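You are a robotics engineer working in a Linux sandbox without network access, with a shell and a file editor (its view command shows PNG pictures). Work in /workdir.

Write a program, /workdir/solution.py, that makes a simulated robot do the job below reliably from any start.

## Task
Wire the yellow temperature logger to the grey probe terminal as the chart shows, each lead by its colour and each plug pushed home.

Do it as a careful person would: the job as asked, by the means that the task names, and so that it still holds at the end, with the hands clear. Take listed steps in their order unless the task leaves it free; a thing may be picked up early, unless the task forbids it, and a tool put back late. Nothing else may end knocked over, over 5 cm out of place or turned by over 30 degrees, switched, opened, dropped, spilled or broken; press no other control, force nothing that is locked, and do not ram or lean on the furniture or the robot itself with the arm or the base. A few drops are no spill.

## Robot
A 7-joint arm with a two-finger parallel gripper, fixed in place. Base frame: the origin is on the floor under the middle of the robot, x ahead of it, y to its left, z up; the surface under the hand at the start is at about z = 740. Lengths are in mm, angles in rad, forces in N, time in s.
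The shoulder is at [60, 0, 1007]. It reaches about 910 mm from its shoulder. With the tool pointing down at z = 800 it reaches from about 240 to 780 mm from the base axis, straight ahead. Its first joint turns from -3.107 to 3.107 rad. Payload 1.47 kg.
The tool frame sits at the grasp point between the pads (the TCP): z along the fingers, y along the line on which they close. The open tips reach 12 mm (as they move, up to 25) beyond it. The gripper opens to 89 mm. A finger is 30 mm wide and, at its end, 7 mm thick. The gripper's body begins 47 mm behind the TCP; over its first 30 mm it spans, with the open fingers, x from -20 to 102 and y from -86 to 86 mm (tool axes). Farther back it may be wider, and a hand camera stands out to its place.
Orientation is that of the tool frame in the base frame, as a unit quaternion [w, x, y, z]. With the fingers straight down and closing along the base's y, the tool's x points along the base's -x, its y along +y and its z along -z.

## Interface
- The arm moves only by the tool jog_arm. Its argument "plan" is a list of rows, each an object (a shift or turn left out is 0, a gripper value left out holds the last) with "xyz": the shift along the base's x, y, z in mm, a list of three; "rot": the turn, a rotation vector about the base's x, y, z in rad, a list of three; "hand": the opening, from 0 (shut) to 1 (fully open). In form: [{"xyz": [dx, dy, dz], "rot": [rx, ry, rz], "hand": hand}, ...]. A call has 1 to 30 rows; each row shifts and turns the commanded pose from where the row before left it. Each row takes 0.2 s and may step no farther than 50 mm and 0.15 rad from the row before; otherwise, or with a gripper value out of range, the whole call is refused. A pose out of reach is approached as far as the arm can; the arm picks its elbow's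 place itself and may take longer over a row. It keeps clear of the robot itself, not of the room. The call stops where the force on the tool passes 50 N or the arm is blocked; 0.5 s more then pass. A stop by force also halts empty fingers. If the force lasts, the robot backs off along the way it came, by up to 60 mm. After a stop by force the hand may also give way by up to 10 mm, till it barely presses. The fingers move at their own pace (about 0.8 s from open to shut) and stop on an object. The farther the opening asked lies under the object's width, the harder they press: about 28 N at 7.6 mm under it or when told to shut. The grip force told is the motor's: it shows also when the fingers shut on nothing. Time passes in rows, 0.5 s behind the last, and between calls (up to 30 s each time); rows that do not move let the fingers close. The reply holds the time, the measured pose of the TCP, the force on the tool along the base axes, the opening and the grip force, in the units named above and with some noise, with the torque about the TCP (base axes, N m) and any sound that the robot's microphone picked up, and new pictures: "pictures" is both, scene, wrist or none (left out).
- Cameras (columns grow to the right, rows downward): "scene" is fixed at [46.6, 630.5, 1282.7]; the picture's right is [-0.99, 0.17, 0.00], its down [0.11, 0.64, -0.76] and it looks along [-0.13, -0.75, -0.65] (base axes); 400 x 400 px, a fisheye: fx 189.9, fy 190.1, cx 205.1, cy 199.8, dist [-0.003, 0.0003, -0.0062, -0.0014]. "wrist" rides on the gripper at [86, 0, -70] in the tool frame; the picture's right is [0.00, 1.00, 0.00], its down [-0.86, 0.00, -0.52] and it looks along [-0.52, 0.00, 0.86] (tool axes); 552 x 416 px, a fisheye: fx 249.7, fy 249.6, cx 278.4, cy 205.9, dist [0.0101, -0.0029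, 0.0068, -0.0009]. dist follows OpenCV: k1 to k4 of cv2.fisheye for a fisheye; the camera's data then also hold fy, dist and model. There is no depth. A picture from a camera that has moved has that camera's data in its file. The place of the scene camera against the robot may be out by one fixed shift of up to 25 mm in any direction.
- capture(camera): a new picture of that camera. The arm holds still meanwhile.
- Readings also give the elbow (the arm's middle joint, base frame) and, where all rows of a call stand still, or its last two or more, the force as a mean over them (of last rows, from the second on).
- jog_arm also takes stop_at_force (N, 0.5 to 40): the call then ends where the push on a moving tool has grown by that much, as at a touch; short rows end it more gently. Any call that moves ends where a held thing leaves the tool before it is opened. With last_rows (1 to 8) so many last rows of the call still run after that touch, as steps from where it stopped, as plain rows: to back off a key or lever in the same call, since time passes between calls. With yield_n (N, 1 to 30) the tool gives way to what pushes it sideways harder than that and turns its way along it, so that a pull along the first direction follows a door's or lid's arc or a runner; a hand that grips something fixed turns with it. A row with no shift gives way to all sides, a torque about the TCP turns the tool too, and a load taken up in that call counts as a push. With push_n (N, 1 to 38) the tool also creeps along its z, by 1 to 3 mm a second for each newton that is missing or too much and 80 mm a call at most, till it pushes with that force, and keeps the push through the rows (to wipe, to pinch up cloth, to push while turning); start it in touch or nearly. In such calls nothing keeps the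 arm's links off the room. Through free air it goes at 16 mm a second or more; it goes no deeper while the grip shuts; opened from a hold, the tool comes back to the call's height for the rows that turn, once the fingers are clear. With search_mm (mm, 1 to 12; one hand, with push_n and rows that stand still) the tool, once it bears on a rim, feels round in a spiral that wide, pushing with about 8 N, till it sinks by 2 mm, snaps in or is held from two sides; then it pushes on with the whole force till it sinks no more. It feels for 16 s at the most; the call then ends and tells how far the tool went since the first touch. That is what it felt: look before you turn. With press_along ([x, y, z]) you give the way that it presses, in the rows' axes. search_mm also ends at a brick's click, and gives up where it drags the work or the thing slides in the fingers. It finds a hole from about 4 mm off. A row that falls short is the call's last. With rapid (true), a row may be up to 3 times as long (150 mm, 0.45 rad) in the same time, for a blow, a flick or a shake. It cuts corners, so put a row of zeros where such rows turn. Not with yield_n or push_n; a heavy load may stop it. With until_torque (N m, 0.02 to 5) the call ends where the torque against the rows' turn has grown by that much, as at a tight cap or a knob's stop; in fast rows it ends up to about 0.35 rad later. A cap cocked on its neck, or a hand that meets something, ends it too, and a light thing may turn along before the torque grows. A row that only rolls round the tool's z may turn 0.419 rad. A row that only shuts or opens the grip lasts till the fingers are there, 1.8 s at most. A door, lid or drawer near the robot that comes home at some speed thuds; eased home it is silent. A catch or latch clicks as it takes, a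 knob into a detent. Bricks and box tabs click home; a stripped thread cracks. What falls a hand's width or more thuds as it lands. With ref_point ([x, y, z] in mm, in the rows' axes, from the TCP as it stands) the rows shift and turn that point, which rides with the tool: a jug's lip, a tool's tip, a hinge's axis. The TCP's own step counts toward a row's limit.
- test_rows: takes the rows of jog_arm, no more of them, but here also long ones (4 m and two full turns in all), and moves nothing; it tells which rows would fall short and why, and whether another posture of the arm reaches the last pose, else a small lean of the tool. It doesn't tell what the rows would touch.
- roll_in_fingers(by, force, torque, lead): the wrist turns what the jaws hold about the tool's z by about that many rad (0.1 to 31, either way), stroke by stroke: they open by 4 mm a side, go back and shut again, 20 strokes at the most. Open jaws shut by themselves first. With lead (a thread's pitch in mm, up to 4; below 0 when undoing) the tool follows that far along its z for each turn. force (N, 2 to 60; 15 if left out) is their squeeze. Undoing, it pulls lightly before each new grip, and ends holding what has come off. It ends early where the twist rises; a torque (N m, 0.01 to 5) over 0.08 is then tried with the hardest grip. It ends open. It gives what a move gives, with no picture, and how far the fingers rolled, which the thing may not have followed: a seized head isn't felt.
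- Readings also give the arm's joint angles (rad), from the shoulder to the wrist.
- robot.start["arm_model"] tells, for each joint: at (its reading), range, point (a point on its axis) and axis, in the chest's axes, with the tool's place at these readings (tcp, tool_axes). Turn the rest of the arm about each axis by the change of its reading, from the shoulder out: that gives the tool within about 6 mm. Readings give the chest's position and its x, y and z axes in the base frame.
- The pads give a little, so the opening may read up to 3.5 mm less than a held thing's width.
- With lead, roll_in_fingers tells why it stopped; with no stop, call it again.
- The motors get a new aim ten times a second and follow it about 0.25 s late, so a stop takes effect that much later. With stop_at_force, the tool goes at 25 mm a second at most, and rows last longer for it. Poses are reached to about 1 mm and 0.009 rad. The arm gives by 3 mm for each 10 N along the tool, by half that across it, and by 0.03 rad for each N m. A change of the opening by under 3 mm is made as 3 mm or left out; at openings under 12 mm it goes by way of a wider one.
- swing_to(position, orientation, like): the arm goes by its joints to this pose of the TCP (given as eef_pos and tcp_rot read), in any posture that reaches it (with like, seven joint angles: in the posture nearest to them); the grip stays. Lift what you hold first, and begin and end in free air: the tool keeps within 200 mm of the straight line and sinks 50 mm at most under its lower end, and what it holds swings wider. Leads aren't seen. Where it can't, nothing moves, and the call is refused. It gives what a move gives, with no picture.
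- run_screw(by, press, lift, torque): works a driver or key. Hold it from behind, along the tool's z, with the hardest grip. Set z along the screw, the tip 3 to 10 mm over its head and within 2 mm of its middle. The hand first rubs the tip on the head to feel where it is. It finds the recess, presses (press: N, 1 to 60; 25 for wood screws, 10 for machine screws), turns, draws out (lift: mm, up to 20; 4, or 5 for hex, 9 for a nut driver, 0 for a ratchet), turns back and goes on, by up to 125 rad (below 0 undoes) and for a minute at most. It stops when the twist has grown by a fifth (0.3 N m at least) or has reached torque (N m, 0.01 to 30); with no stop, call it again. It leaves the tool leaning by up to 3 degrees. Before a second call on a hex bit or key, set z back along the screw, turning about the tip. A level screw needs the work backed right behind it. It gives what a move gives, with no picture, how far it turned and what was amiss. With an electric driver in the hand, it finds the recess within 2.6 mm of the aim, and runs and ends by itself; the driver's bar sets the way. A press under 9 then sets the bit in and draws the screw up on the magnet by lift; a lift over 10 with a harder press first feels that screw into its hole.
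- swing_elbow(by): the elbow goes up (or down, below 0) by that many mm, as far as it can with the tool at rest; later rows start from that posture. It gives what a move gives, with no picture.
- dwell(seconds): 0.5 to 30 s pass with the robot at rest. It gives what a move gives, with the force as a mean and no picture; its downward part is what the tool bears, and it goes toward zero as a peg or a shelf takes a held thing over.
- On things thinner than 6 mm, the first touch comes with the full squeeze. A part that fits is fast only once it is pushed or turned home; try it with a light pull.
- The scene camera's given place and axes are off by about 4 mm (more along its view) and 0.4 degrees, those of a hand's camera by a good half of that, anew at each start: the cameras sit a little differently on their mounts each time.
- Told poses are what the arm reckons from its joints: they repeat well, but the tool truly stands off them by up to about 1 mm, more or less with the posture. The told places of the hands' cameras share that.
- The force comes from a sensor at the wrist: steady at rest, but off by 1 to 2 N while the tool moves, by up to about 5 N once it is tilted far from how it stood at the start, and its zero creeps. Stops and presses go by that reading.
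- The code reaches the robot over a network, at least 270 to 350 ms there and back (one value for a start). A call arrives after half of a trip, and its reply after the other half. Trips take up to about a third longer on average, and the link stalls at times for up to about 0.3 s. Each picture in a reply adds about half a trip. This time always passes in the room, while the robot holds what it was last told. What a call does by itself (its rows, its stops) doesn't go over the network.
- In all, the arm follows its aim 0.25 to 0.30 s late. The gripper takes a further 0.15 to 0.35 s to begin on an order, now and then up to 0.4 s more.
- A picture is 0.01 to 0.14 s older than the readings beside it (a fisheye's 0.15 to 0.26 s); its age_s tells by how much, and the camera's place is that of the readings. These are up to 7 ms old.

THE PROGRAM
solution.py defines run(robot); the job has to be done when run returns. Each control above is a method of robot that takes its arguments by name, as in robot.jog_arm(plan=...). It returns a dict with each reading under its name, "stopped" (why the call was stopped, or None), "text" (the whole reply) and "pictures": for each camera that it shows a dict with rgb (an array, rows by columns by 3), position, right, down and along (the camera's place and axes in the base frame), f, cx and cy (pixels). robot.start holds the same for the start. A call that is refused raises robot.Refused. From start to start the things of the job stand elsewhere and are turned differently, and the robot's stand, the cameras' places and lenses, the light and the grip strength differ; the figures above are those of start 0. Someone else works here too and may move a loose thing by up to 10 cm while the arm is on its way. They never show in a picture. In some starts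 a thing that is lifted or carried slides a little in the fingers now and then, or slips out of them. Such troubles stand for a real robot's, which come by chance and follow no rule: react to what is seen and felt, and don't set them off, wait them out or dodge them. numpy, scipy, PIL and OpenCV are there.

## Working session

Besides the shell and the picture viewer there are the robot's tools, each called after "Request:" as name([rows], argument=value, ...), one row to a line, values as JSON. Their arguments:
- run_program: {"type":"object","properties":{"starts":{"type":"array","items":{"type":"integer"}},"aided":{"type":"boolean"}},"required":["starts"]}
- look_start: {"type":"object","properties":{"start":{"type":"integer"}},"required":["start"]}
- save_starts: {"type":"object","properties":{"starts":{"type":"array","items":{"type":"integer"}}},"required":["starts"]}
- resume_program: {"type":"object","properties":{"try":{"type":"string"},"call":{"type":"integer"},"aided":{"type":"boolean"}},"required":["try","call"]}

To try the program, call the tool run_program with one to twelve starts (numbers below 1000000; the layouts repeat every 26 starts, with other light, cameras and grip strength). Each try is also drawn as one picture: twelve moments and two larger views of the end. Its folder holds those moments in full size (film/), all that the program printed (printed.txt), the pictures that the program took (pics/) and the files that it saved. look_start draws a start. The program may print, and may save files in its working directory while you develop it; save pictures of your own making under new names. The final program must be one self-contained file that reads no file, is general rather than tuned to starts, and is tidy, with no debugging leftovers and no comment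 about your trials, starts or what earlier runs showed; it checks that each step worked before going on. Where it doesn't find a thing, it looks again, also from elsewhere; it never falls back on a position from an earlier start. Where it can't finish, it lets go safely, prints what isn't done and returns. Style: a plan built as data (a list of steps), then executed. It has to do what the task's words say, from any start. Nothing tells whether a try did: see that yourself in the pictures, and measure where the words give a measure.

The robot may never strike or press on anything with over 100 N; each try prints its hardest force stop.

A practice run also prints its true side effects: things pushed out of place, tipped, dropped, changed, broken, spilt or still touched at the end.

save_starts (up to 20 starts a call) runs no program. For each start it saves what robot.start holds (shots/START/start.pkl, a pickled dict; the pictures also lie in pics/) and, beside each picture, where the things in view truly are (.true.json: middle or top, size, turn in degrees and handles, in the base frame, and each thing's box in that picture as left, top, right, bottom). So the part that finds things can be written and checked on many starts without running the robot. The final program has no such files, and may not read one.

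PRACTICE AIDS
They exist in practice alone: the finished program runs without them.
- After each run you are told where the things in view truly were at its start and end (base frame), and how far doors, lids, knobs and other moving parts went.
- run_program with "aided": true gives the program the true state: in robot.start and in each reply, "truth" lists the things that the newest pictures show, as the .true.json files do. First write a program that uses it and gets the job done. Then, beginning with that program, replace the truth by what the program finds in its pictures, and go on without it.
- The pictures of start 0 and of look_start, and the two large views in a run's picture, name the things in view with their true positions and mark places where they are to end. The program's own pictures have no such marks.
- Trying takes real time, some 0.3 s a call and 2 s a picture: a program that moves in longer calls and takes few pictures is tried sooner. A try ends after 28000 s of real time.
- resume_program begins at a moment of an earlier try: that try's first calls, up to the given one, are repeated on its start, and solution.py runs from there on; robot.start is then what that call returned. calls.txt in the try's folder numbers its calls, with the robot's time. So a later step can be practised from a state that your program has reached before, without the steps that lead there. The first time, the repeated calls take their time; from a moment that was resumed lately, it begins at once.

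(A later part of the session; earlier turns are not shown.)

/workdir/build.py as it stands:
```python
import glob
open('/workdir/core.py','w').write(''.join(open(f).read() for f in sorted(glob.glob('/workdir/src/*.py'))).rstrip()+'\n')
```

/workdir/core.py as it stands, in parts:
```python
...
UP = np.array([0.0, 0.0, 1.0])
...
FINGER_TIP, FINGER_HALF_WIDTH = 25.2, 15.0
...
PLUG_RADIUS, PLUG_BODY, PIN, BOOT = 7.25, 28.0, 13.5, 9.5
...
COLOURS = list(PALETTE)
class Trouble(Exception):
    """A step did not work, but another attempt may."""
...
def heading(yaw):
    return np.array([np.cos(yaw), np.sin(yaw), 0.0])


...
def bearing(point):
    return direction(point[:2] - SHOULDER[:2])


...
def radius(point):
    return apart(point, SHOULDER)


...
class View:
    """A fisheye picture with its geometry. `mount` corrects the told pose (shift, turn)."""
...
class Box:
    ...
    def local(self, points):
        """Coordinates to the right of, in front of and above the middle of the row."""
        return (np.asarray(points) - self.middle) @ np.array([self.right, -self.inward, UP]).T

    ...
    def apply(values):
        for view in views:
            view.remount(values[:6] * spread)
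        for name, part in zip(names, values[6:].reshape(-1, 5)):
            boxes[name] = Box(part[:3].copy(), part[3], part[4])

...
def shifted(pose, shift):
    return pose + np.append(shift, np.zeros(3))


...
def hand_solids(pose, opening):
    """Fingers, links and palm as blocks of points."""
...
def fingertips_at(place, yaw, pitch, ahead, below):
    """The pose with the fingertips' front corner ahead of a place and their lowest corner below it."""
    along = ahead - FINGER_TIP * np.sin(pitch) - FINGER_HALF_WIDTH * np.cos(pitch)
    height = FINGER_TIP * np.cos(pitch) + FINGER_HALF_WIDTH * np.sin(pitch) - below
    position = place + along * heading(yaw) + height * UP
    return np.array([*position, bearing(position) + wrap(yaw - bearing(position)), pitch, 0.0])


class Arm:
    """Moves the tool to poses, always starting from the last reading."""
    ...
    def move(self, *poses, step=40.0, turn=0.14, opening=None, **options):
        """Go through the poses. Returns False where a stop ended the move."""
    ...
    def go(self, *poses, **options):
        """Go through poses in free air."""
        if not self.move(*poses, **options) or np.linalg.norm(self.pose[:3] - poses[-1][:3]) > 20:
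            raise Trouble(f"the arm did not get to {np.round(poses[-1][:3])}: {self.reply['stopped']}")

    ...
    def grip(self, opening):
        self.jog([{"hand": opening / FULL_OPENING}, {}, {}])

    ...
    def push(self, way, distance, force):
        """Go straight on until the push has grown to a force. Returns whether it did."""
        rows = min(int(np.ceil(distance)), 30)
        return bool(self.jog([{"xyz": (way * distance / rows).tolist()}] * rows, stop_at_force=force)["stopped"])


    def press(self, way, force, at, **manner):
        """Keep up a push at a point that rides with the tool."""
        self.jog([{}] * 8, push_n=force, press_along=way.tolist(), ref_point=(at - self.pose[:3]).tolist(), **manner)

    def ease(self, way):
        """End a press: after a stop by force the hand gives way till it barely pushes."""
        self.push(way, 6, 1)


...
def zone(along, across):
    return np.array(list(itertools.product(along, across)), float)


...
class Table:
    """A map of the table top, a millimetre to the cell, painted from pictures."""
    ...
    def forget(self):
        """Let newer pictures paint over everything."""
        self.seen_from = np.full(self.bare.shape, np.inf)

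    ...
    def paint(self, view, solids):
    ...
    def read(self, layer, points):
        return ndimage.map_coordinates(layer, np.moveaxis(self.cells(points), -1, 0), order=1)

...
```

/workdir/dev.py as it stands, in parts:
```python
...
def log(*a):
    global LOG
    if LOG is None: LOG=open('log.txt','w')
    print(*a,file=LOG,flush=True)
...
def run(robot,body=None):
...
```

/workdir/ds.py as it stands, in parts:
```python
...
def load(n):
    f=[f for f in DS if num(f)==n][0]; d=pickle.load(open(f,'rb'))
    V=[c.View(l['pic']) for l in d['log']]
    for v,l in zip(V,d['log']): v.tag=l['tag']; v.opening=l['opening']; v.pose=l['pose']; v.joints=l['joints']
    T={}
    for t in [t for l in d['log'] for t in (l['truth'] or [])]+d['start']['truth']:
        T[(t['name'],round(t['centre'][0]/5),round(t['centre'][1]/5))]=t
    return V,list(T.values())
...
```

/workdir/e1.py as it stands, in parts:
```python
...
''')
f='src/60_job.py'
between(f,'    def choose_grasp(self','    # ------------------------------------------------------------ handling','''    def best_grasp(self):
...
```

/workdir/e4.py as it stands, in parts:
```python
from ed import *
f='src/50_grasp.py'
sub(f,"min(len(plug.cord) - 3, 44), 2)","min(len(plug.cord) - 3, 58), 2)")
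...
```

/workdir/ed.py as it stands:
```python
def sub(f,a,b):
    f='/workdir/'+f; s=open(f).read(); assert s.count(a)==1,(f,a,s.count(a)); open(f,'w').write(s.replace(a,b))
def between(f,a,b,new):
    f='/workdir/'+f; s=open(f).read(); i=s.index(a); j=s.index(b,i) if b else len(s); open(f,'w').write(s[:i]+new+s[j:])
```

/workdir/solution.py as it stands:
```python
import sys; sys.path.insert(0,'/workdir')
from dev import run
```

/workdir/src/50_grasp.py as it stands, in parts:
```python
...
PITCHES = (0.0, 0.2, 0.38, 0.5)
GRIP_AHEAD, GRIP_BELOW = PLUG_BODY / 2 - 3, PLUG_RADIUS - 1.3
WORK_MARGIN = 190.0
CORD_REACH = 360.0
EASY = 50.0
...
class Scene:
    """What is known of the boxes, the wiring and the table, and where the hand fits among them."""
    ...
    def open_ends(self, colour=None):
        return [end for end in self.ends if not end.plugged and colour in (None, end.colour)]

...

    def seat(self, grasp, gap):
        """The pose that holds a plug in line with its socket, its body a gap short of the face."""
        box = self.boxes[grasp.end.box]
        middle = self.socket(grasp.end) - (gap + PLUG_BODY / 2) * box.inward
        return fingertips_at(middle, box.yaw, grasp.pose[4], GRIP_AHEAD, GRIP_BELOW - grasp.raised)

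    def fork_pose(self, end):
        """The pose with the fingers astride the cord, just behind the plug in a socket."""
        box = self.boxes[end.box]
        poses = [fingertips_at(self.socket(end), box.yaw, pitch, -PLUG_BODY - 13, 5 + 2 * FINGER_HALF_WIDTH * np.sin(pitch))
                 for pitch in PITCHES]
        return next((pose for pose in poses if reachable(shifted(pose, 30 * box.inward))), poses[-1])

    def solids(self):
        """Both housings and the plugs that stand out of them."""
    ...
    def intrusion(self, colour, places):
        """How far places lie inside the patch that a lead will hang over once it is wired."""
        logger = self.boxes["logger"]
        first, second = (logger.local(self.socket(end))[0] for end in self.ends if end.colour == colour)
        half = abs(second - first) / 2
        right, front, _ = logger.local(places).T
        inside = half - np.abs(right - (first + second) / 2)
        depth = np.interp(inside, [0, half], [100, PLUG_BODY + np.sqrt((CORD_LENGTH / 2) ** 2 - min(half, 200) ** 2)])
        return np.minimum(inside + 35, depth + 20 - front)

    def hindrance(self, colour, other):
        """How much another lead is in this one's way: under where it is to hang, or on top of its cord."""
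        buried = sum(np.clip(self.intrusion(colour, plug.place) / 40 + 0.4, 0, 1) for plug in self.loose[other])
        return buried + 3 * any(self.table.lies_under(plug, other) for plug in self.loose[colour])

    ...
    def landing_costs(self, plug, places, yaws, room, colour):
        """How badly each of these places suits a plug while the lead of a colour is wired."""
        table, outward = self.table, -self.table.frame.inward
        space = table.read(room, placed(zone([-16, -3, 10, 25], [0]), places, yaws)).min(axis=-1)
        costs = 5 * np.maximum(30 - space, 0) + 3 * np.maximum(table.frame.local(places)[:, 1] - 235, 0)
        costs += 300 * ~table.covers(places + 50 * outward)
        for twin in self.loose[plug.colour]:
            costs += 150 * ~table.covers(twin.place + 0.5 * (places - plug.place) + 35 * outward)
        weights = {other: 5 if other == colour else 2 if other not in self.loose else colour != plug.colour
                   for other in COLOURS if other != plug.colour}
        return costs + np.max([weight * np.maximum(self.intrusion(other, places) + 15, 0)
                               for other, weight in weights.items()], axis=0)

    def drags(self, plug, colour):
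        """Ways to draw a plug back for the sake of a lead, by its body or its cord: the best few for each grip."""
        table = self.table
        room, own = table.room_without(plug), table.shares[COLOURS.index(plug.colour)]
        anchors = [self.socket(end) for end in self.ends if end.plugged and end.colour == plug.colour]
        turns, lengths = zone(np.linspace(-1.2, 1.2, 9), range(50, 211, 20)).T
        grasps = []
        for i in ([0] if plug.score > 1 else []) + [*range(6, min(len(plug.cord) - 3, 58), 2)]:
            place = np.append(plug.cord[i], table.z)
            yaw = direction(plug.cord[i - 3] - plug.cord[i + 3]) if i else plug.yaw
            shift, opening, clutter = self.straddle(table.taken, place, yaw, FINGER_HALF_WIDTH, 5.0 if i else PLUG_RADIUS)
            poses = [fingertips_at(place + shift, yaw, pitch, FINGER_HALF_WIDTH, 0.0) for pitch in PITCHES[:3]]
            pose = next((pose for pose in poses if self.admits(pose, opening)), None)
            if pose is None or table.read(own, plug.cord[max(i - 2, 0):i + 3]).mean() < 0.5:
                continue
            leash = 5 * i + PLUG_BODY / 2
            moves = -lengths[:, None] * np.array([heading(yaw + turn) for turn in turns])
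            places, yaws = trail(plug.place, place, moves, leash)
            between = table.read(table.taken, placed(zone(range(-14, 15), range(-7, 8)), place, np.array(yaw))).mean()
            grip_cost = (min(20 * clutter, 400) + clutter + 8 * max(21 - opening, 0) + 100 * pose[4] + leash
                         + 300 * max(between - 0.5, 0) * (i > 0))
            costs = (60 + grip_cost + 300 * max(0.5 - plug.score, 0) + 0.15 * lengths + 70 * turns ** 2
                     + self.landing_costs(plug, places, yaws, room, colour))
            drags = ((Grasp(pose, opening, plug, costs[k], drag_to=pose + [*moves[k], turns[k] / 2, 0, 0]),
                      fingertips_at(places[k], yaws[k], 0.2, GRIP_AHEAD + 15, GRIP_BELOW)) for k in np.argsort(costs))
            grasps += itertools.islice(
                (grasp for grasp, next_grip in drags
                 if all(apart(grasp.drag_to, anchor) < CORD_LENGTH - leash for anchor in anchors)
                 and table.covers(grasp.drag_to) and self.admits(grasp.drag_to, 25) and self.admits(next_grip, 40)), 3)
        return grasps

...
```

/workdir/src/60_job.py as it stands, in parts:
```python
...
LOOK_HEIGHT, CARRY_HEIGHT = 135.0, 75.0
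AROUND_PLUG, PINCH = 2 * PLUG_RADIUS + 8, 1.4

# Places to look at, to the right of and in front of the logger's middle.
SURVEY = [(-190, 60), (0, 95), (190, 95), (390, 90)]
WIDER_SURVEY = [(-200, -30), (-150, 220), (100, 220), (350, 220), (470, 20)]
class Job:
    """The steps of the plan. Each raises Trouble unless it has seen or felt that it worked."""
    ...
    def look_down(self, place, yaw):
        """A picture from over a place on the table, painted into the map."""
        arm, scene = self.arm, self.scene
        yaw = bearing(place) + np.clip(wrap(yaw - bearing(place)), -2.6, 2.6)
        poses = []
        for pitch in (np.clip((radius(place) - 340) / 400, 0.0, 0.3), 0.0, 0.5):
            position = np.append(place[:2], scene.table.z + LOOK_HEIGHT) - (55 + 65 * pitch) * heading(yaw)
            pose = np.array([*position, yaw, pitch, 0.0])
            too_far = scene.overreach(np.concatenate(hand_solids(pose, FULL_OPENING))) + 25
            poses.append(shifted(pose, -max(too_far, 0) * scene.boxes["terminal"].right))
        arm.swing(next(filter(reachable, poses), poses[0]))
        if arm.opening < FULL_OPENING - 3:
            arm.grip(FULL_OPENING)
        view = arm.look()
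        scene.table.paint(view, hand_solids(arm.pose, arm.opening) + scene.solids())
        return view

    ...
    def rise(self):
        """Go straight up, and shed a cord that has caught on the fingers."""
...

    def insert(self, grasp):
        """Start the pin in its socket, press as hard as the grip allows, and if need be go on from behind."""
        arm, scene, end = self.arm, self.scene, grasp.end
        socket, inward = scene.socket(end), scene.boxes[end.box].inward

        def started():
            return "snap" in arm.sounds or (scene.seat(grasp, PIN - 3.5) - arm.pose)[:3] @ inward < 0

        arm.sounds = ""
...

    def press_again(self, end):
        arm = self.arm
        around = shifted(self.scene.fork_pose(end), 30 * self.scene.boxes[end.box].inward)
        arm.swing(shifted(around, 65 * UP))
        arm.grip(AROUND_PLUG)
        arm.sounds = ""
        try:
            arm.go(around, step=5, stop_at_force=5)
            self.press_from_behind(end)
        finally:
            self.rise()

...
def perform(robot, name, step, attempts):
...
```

View /workdir/v/a.png

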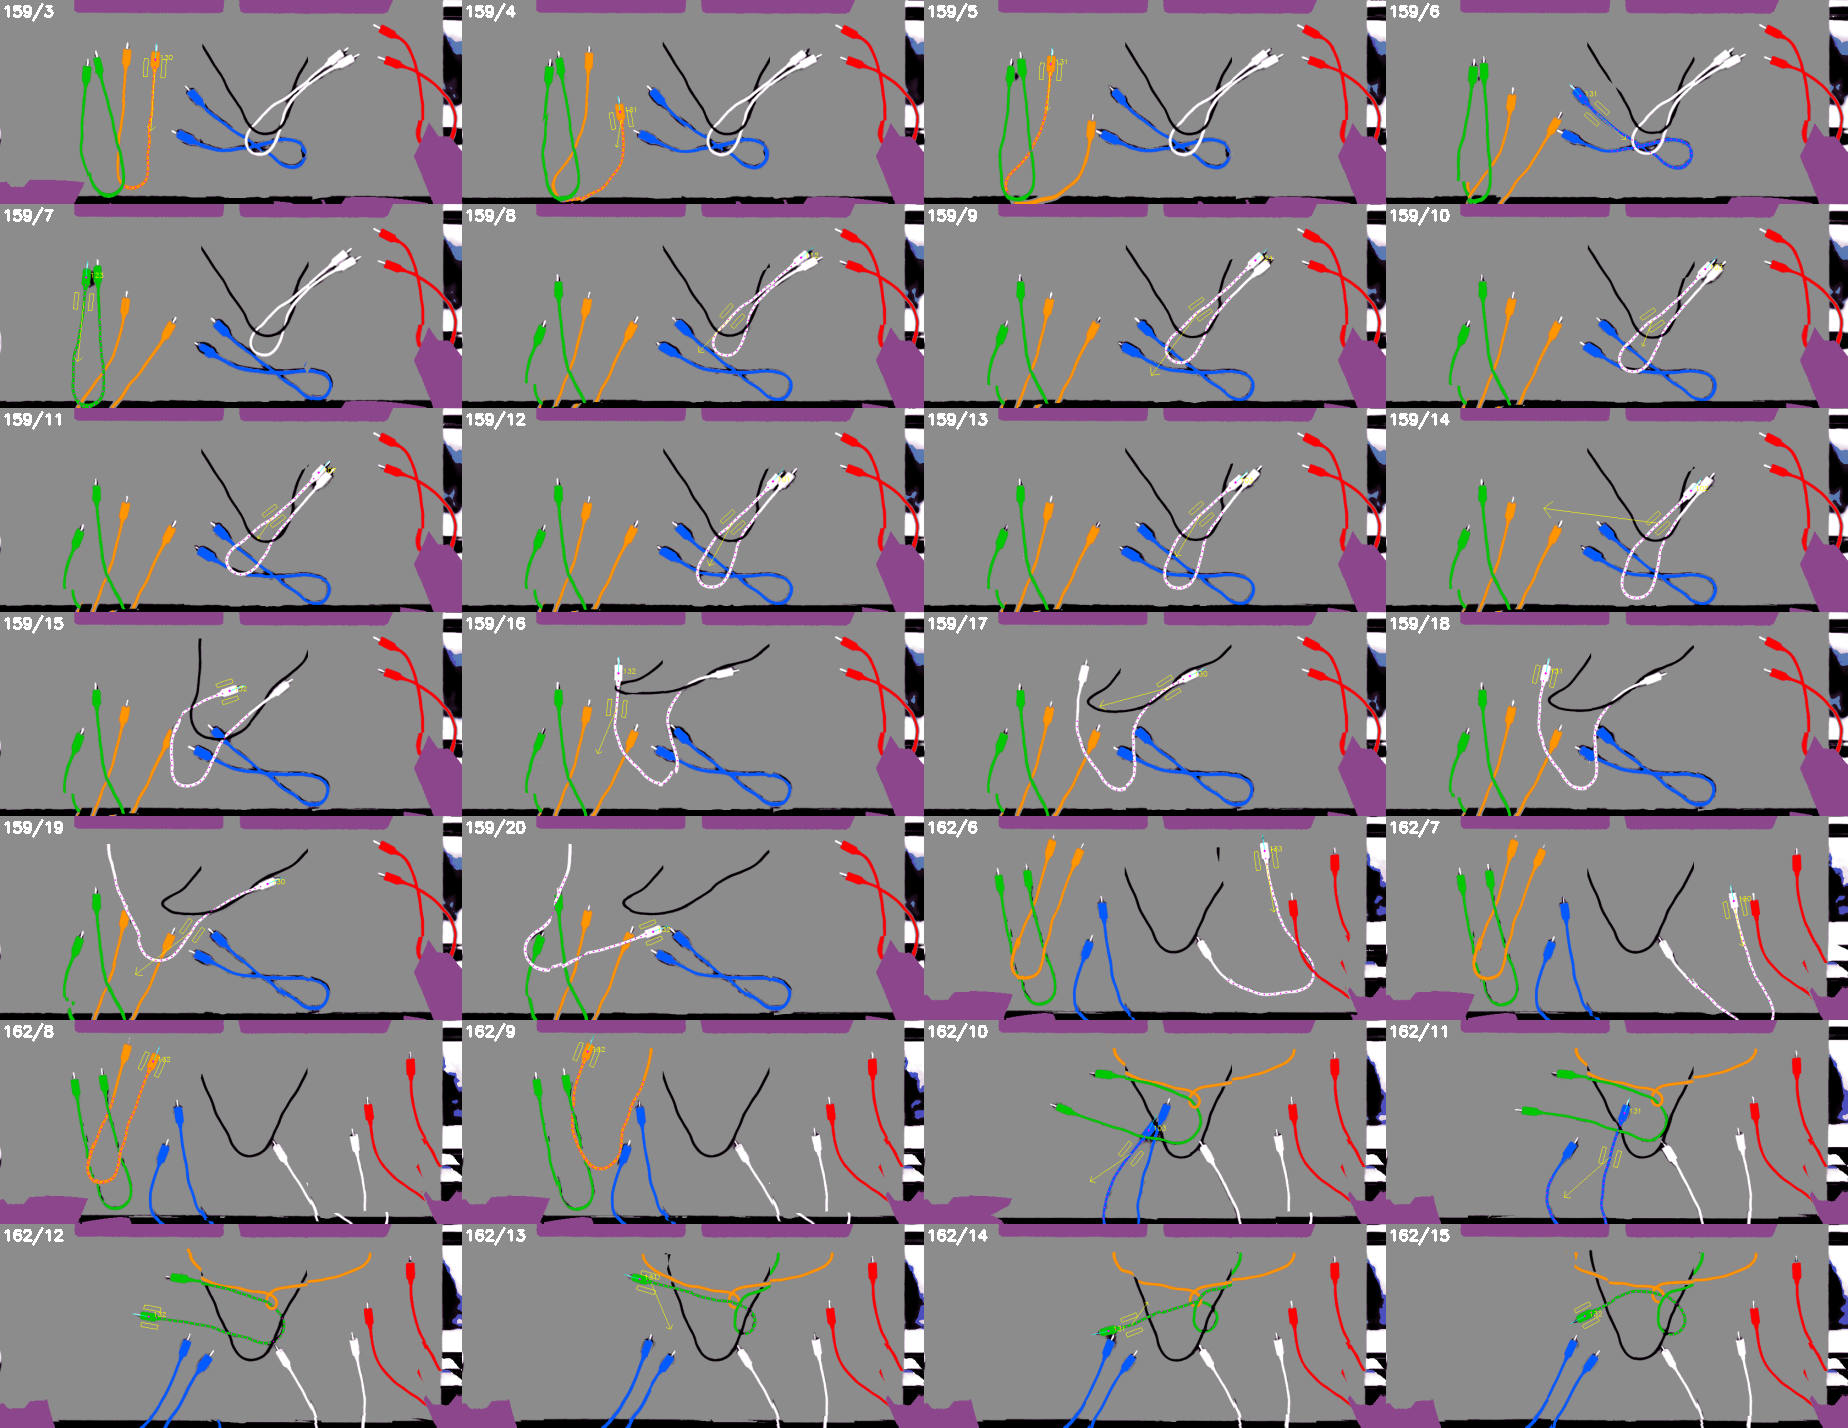

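```bash
cd /workdir && cat > e5.py <<'EOF'
from ed import *
f='src/50_grasp.py'
between(f,'    def seat(self','    def fork_pose','''    def seat(self, grasp, gap, droop=0.0):
        """The pose that holds a plug in line with its socket, its body a gap short of the face.

        `droop` is the angle by which its cord had tipped the plug onto its nose when it was taken.
        """
        box = self.boxes[grasp.end.box]
        middle = self.socket(grasp.end) - (gap + PLUG_BODY / 2) * box.inward
        pose = fingertips_at(middle, box.yaw, grasp.pose[4], GRIP_AHEAD, GRIP_BELOW - grasp.raised)
        edge = middle + np.sign(droop) * PLUG_BODY / 2 * box.inward - PLUG_RADIUS * UP
        position = edge + Rotation.from_rotvec(droop * box.right).apply(pose[:3] - edge)
        return np.array([*position, pose[3], pose[4] + droop, 0.0])

''')
sub(f,"depth + 20 - front)","depth + 10 - front)")
sub(f,"inside + 35,","inside + 30,")
sub(f,"self.intrusion(other, places) + 15, 0)","self.intrusion(other, places) + 25, 0)")
sub(f,"/ 40 + 0.4, 0, 1)","/ 40 + 0.5, 0, 1)")
sub(f,'''        costs = 5 * np.maximum(30 - space, 0) + 3 * np.maximum(table.frame.local(places)[:, 1] - 235, 0)
''','''        right, front, _ = table.frame.local(places).T
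        costs = 5 * np.maximum(30 - space, 0) + 3 * np.maximum(front - 235, 0) + np.maximum(-140 - right, 0)
''')
sub(f,'''        turns, lengths = zone(''','''        snags = np.max([share * (colour != plug.colour) * (40 if colour in self.loose else 200)
                        for colour, share in zip(COLOURS, table.shares)], axis=0)
        turns, lengths = zone(''')
sub(f,'''            costs = (60 + grip_cost + 300 * max(0.5 - plug.score, 0) + 0.15 * lengths + 70 * turns ** 2
                     + self''','''            snagged = table.read(snags, np.linspace(place + 0 * moves, place + 1.1 * moves, 80)).max(axis=0)
            costs = (60 + grip_cost + 300 * max(0.5 - plug.score, 0) + 0.15 * lengths + 70 * turns ** 2 + snagged
                     + self''')
f='src/60_job.py'
sub(f,'''        for pitch in (np.clip((radius(place) - 340) / 400, 0.0, 0.3), 0.0, 0.5):
            position = np.append(place[:2], scene.table.z + LOOK_HEIGHT) - (55 + 65 * pitch) * heading(yaw)
            pose = np.array([*position, yaw, pitch, 0.0])
''','''        for short, pitch in itertools.product(range(0, 200, 25), (np.clip((radius(place) - 340) / 400, 0, 0.3), 0, 0.5)):
            position = np.append(place[:2], scene.table.z + LOOK_HEIGHT) - (55 + 65 * pitch) * heading(yaw)
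            pose = np.array([*position - short * heading(bearing(place)), yaw, pitch, 0.0])
''')
between(f,'    def insert(self','    def press_again','''    def start_pin(self, grasp, droop, feel):
        """Put the pin to its socket and press as hard as the grip allows. Returns how deep it went."""
        arm, scene = self.arm, self.scene
        socket, inward = scene.socket(grasp.end), scene.boxes[grasp.end.box].inward

        def depth():
            return PIN if "snap" in arm.sounds else (arm.pose - scene.seat(grasp, PIN, droop))[:3] @ inward

        arm.go(scene.seat(grasp, PIN + 12, droop), step=5, stop_at_force=8)
        arm.move(scene.seat(grasp, PIN + 8, droop), step=3, stop_at_force=8)
        arm.push(inward, 25, 4)
        arm.press(inward, 10, socket, yield_n=1)
        if feel and depth() < IN_MOUTH:
            arm.press(inward, 10, socket, search_mm=5)
        if IN_MOUTH <= depth() < PIN:
            arm.press(inward, 18, socket, yield_n=1)
        arm.ease(inward)
        if arm.opening < 2 * PLUG_RADIUS - 2:
            raise Trouble("the plug slipped out")
        return depth()

    def insert(self, grasp):
        """Start the pin, allowing for a plug that sits askew in the fingers, and if need be go on from behind."""
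        arm, end = self.arm, grasp.end
        arm.sounds = ""
        for droop, feel, enough in APPROACHES:
            if self.start_pin(grasp, droop, feel) > enough:
                break
            arm.move(shifted(arm.pose, -16 * self.scene.boxes[end.box].inward), step=2, stop_at_force=18)
        else:
            raise Trouble("the pin did not find the socket")
        end.plugged = True
        arm.grip(AROUND_PLUG)
        if "snap" not in arm.sounds:
            self.press_from_behind(end)
        end.home = "snap" in arm.sounds

    def press_from_behind(self, end):
        """Press a started plug home with the fingers forked over its boot."""
        arm, box, socket = self.arm, self.scene.boxes[end.box], self.scene.socket(end)
        pose = self.scene.fork_pose(end)
        arm.go(pose, step=8, turn=0.08)
        arm.go(pose)
        arm.grip(1.22 * PLUG_RADIUS * box.scale)
        end.plugged = arm.push(box.inward, FORK_GAP + 9, 5)
        for force in (22, 30, 38, 38):
            if end.plugged and "snap" not in arm.sounds:
                arm.press(box.inward, force, socket - PLUG_BODY * box.inward, yield_n=1)
                end.plugged = (arm.pose - pose)[:3] @ box.inward < FORK_GAP + 9
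        arm.ease(box.inward)
        arm.move(shifted(arm.pose, -5 * box.inward), step=3)
        arm.grip(AROUND_PLUG)
        if not end.plugged:
            raise Trouble(f"{end} is not there")

''')
sub(f,'''
# Places to look at''','''IN_MOUTH = 4.2

# Approaches to a socket: the plug's supposed droop, whether to feel round for the hole, and the depth that will do.
APPROACHES = [(0.0, False, 5.5), (0.3, True, 7.0), (0.12, True, 7.0), (-0.15, True, 7.0), (0.0, True, 5.5)]

# Places to look at''')
f='src/50_grasp.py'
sub(f,'''        poses = [fingertips_at(self.socket(end), box.yaw, pitch, -PLUG_BODY - 13, 5 + 2 * FINGER_HALF_WIDTH * np.sin(pitch))
                 for pitch in PITCHES]''','''        poses = [fingertips_at(self.socket(end), box.yaw, pitch, -PLUG_BODY - FORK_GAP,
                               5 + 2 * FINGER_HALF_WIDTH * np.sin(pitch)) for pitch in PITCHES]''')
sub(f,'WORK_MARGIN = 190.0\n','FORK_GAP = 13.0\nWORK_MARGIN = 190.0\n')
EOF
python3 e5.py && python3 build.py && cat > res.py <<'EOF'
"""Resume helper: restores the state of a logged try and runs one step."""
import sys; sys.path.insert(0,'/workdir')
import dev, core as c, pickle, glob, numpy as np
def restore(robot,run,k):
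    d=pickle.load(open(glob.glob(f'/workdir/runs/{run}*/log.pkl')[0],'rb')); s=pickle.loads(d['snaps'][k])
    j=c.Job.__new__(c.Job); j.arm=c.Arm(robot); j.arm.mount=s['mount']; j.scene=sc=c.Scene(); j.views=[]; j.tried=[]; dev.STATE['job']=j
    sc.boxes,sc.ends,sc.table=s['boxes'],s['ends'],c.Table(s['frame'],s['z'])
    for p in d['pics'][s['npics']-5:s['npics']]: sc.table.paint(c.View(p['pic'],s['mount']),c.hand_solids(p['pose'],p['opening'])+sc.solids())
    sc.table.forget(); robot.last=robot.start
    return j,s['grasp']
def insert(run,k):
    def body(robot):
        j,g=restore(robot,run,k); j.insert(g); j.rise()
    return lambda robot: dev.run(robot,body)
def rest(run,k):
    def body(robot):
        j,g=restore(robot,run,k)
        for n in range(len(j.scene.open_ends())): c.perform(robot,'wire',j.wire_one_end,12)
        c.perform(robot,'inspect',j.inspect,5)
    return lambda robot: dev.run(robot,body)
EOF
cp solution.py sol_dev.py; printf "import sys; sys.path.insert(0,'/workdir')\nimport res\nrun=res.insert('024_start154',17)\n" > solution.py; sed -n '505,508p' runs/024_start154/calls.txt | cut -c1-120;  sed -n '414,417p' runs/024_start162/calls.txt | cut -c1-120
```

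```text
505 1131.8 s jog_arm
506 1132.1 s capture
507 1134.9 s jog_arm
508 1136.3 s jog_arm
414 973.6 s jog_arm
415 973.9 s capture
416 976.7 s jog_arm
417 978.2 s jog_arm
```

Request:
resume_program(try="024_start154", call=506)

```text
start 154: the program ran to its end; ended at 1182 s after 22 calls; force stops 0; side effects: none; picture: runs/025_start154/film.png
truly, at the start (base frame, mm): blue lead middle [359.0, 393.0, 741.0]; blue plug middle [400.0, 493.0, 746.0], turned -62.0 degrees; blue plug middle [464.0, 512.0, 746.0], turned -30.0 degrees; white lead middle [431.0, 205.0, 743.0]; white plug middle [566.0, 259.0, 746.0], turned -63.0 degrees; white plug middle [562.0, 212.0, 746.0], turned -79.0 degrees; green lead middle [185.0, 605.0, 742.0]; green plug middle [292.0, 696.0, 745.0], turned -62.0 degrees; green plug middle [317.0, 650.0, 745.0], turned -60.0 degrees; red lead middle [645.0, 101.0, 741.0]; red plug middle [675.0, 193.0, 745.0], turned -57.0 degrees; red plug middle [744.0, 235.0, 746.0], turned -30.0 degrees; orange lead middle [244.0, 555.0, 743.0]; orange plug middle [358.0, 596.0, 745.0], turned -79.0 degrees; orange plug middle [391.0, 589.0, 745.0], turned -74.0 degrees; black lead middle [486.0, 220.0, 741.0]
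truly, at the end (base frame, mm): blue lead middle [261.0, 233.0, 732.0]; blue plug middle [322.0, 348.0, 746.0], turned -57.0 degrees; blue plug middle [357.0, 333.0, 746.0], turned -26.0 degrees; white lead middle [243.0, 312.0, 738.0]; white plug middle [290.0, 455.0, 746.0], turned -74.0 degrees; white plug middle [417.0, 224.0, 746.0], turned -111.0 degrees; green lead middle [467.0, 403.0, 766.0]; green plug middle [637.0, 323.0, 783.0], turned -52.0 degrees; green plug middle [424.0, 588.0, 783.0], turned -51.0 degrees; red lead middle [564.0, 9.0, 739.0]; red plug middle [621.0, 140.0, 745.0], turned -26.0 degrees; red plug middle [630.0, 123.0, 746.0], turned -22.0 degrees; orange lead middle [512.0, 341.0, 776.0]; orange plug middle [688.0, 259.0, 783.0], turned 129.0 degrees; orange plug middle [475.0, 524.0, 783.0], turned 129.0 degrees; black lead middle [460.0, 340.0, 754.0]
HOME 6 of 6 sim 1182 real 1227 calls 22 maps 0
```

```bash
cd /workdir && cut -c1-150 runs/025*/log.txt | sed 's/STOP stopped in row/S/; s/: the force on.*//'; printf "import sys; sys.path.insert(0,'/workdir')\nimport res\nrun=res.insert('024_start162',15)\n" > solution.py
```

```text
insert real=1166 [orange at [ -0.9 116.2] yaw 2.16 pitch 0.0 open 25.5 clutter 0 score 1.30 cost 0 -> terminal5]
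   #1 t=1137 rows=9 stop_at_force=8 -> [401.5  43.6  18.4] w=14.9/28 el=26 F=[-0.6 -1.   0.2]   
   #2 t=1138 rows=3 stop_at_force=8 -> [401.6  39.9  19.3] w=14.9/28 el=25 F=[-0.8 -0.9  0.2]   
   #3 t=1142 rows=25 stop_at_force=4 -> [401.8  29.1  19.2] w=14.9/28 el=23 F=[-1.  -1.6  0.5]  S 14
   #4 t=1144 rows=8 push_n=10 yield_n=1 -> [402.2  28.8  17.9] w=14.9/27 el=23 F=[-7.2 -5.7  1.4]   
   #5 t=1146 rows=6 stop_at_force=1 -> [401.7  28.7  18.8] w=14.9/28 el=23 F=[-2.1 -2.7  0.1]  S 3
   #6 t=1148 rows=10 stop_at_force=18 -> [401.   44.7  20.7] w=14.9/28 el=24 F=[-0.2 -0.6  0.2]   
   #7 t=1150 rows=4 stop_at_force=8 -> [401.1  51.1  12.3] w=14.9/29 el=11 F=[-1.  -0.2  1. ]   
   #8 t=1151 rows=3 stop_at_force=8 -> [401.6  46.5  12.7] w=14.9/28 el=11 F=[-0.8 -0.3  1.3]   
   #9 t=1155 rows=25 stop_at_force=4 -> [401.7  34.9  13.6] w=14.9/28 el=11 F=[-1.2 -0.7  1.6]  S 15
   #10 t=1158 rows=8 push_n=10 yield_n=1 -> [401.6  30.5  15.6] w=14.9/28 el=12 F=[-6.1 -4.   3.4]   
   #11 t=1160 rows=8 push_n=18 yield_n=1 -> [401.5  28.   15.3] w=14.9/28 el=12 F=[-12.8  -8.9   3.2]   
   #12 t=1161 rows=6 stop_at_force=1 -> [401.5  28.1  15.3] w=14.9/28 el=11 F=[-1.6 -1.1  1.2]  S 2
   #13 t=1163 rows=3  -> [401.5  28.1  15.2] w=22.0/0 el=11 F=[-0.8 -0.4  1.1]   
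press_from_behind real=1208 the orange plug in socket 6 of the terminal
   #14 t=1165 rows=5  -> [401.8  55.9  20.4] w=22.0/0 el=24 F=[-0.2 -0.9  0.3]   
   #15 t=1166 rows=2  -> [400.8  56.5  20.2] w=22.0/0 el=23 F=[-0.4 -1.1  0.3]   
   #16 t=1168 rows=3  -> [400.9  56.5  20.1] w=8.4/0 el=23 F=[-0.4 -1.1  0.2]   
   #17 t=1171 rows=22 stop_at_force=5 -> [401.7  49.5  19.1] w=8.7/1 el=23 F=[-1. -2.  0.]  S 11
   #18 t=1173 rows=8 push_n=22 yield_n=1 -> [401.2  42.2  18.8] w=8.7/1 el=22 F=[-12.4  -9.5   1.5] HEARD snap  
   #19 t=1175 rows=6 stop_at_force=1 -> [401.3  42.3  19. ] w=8.7/0 el=22 F=[-1.9 -2.2  0.5]  S 2
   #20 t=1176 rows=3  -> [401.4  46.8  18.4] w=8.4/0 el=23 F=[-0.3 -1.1 -0.2]   
   #21 t=1178 rows=3  -> [401.4  46.7  18.5] w=22.3/0 el=23 F=[-0.3 -1.1 -0.1]   
   #22 t=1182 rows=13 stop_at_force=5 -> [401.2  46.7  90.7] w=22.3/0 el=20 F=[-0.2 -1.4 -0.4]   
```

Request:
resume_program(try="024_start162", call=415)

```text
start 162: the program ran to its end; ended at 1010 s after 14 calls; force stops 0; side effects: none; picture: runs/026_start162/film.png
truly, at the start (base frame, mm): blue lead middle [214.0, 419.0, 742.0]; blue plug middle [285.0, 521.0, 746.0], turned 163.0 degrees; blue plug middle [328.0, 501.0, 745.0], turned 118.0 degrees; white lead middle [441.0, 312.0, 740.0]; white plug middle [531.0, 414.0, 745.0], turned -49.0 degrees; white plug middle [567.0, 377.0, 745.0], turned -47.0 degrees; green lead middle [122.0, 550.0, 741.0]; green plug middle [180.0, 679.0, 745.0], turned -38.0 degrees; green plug middle [221.0, 645.0, 745.0], turned -39.0 degrees; red lead middle [487.0, 189.0, 740.0]; red plug middle [536.0, 288.0, 745.0], turned -70.0 degrees; red plug middle [632.0, 265.0, 745.0], turned -62.0 degrees; orange lead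 middle [175.0, 573.0, 742.0]; orange plug middle [289.0, 654.0, 745.0], turned -63.0 degrees; orange plug middle [311.0, 606.0, 745.0], turned -70.0 degrees; black lead middle [297.0, 321.0, 740.0]
truly, at the end (base frame, mm): blue lead middle [113.0, 405.0, 735.0]; blue plug middle [248.0, 417.0, 745.0], turned 97.0 degrees; blue plug middle [242.0, 461.0, 745.0], turned 109.0 degrees; white lead middle [336.0, 164.0, 736.0]; white plug middle [350.0, 321.0, 745.0], turned -15.0 degrees; white plug middle [456.0, 239.0, 745.0], turned -35.0 degrees; green lead middle [401.0, 484.0, 775.0]; green plug middle [556.0, 409.0, 782.0], turned -47.0 degrees; green plug middle [323.0, 656.0, 782.0], turned -45.0 degrees; red lead middle [511.0, 141.0, 740.0]; red plug middle [514.0, 259.0, 745.0], turned -40.0 degrees; red plug middle [625.0, 260.0, 745.0], turned -45.0 degrees; orange lead middle [443.0, 438.0, 770.0]; orange plug middle [612.0, 350.0, 782.0], turned -47.0 degrees; orange plug middle [378.0, 598.0, 782.0], turned -47.0 degrees; black lead middle [374.0, 417.0, 753.0]
HOME 6 of 6 sim 1010 real 1054 calls 14 maps 0
```

```bash
cd /workdir && cut -c1-150 runs/026*/log.txt | sed 's/STOP stopped in row/S/; s/: the force on.*//'; cp sol_dev.py solution.py; python3 sm.py 024_start15{5,6,7,8} 024_start16{0,1,3} | awk '/^==/{printf "\n%s: ",$2;next}{printf "%s%s ",substr($5,1,3),($11=="tug"?"~":$11)}'
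```

```text
insert real=999 [green at [ 94.6 146.3] yaw 2.06 pitch 0.0 open 25.5 clutter 0 score 1.32 cost 0 -> logger2]
   #1 t=979 rows=9 stop_at_force=8 -> [-21.1  43.9  20.4] w=14.4/28 el=33 F=[ 0.5 -0.4  0.2]   
   #2 t=980 rows=3 stop_at_force=8 -> [-19.6  39.8  19.1] w=14.4/28 el=31 F=[ 0.3 -0.6  0.5]   
   #3 t=983 rows=25 stop_at_force=4 -> [-19.9  31.1  18.7] w=14.4/27 el=28 F=[ 0.4 -0.4  0.1]  S 12
   #4 t=986 rows=8 push_n=10 yield_n=1 -> [-21.4  31.3  17.2] w=14.4/28 el=26 F=[-6.5 -7.2  0.7]   
   #5 t=987 rows=6 stop_at_force=1 -> [-21.4  31.2  17.3] w=14.4/27 el=26 F=[ 0.1 -0.7  0.6]  S 3
   #6 t=990 rows=9 stop_at_force=18 -> [-21.7  47.   17. ] w=14.4/28 el=31 F=[ 0.7 -0.4  0.3]   
   #7 t=991 rows=4 stop_at_force=8 -> [-20.4  50.7  12.6] w=14.4/28 el=63 F=[ 1.  -0.9  0.2]   
   #8 t=993 rows=3 stop_at_force=8 -> [-19.9  46.7  12.9] w=14.4/28 el=63 F=[ 1.  -0.6  0.2]   
   #9 t=998 rows=25 stop_at_force=4 -> [-20.9  29.3  11.7] w=14.4/28 el=60 F=[ 0.2  0.4 -1.6]  S 20
   #10 t=1000 rows=8 push_n=10 yield_n=1 -> [-20.9  27.1  12.1] w=14.4/27 el=59 F=[-5.3 -7.3  1. ]   
   #11 t=1002 rows=8 push_n=18 yield_n=1 -> [-20.8  22.5  12.3] w=14.4/28 el=56 F=[ -9.7 -11.4   2. ] HEARD snap  
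   #12 t=1004 rows=6 stop_at_force=1 -> [-20.7  22.5  12.4] w=14.4/28 el=56 F=[-0.6 -1.2  0. ]  S 3
   #13 t=1006 rows=3  -> [-20.7  22.5  12.3] w=22.4/0 el=56 F=[ 0.1 -0.6  0.5]   
   #14 t=1010 rows=15 stop_at_force=5 -> [-21.1  22.4  90.6] w=22.4/0 el=52 F=[ 0.7 -0.4  0.5]   

024_start155: ora~ ora~ bla~ bla~ bluT1 bluL0 bla~ bla~ whiT0 whiL1 oraL4 oraT5 redL3 redT4 bla~ gre~ greL2 greT3 blaT2 blaL5 
024_start156: whi~ ora~ ora~ bla~ blaT2 blaL5 blu~ ora~ bluL0 bluT1 oraL4 oraT5 red~ whiT0 whiL1 redT4 redL3 greL2 gre~ greT3 
024_start157: blu~ whi~ blaT2 blaL5 whi~ oraL4 oraT5 bluT1 bluL0 whiT0 whiL1 red~ redT4 redL3 greL2 greT3 
024_start158: gre~ ora~ blu~ bla~ blu~ whiL1 blu~ whiT0 ora~ greL2 greT3 oraL4 oraT5 blaL5 blaT2 blu~ bluL0 bluT1 red~ redT4 redL3 
024_start160: blu~ whi~ blaL5 blaT2 red~ oraT5 oraL4 bluL0 bluT1 redT4 redL3 gre~ greL2 greT3 whi~ whiL1 whi~ whiT0 
024_start161: bla~ ora~ blu~ blu~ bla~ whiT0 whiL1 oraL4 oraT5 greL2 greT3 bla~ bluT1 blu~ bluL0 bla~ bla~ red~ redT4 redL3 blaT2 blaL5 
024_start163: bla~ bla~ ora~ ora~ ora~ bluT1 bluL0 whiT0 whiL1 blaL5 blaT2 greL2 greT3 oraL4 oraT5 redT4 redL3 
```

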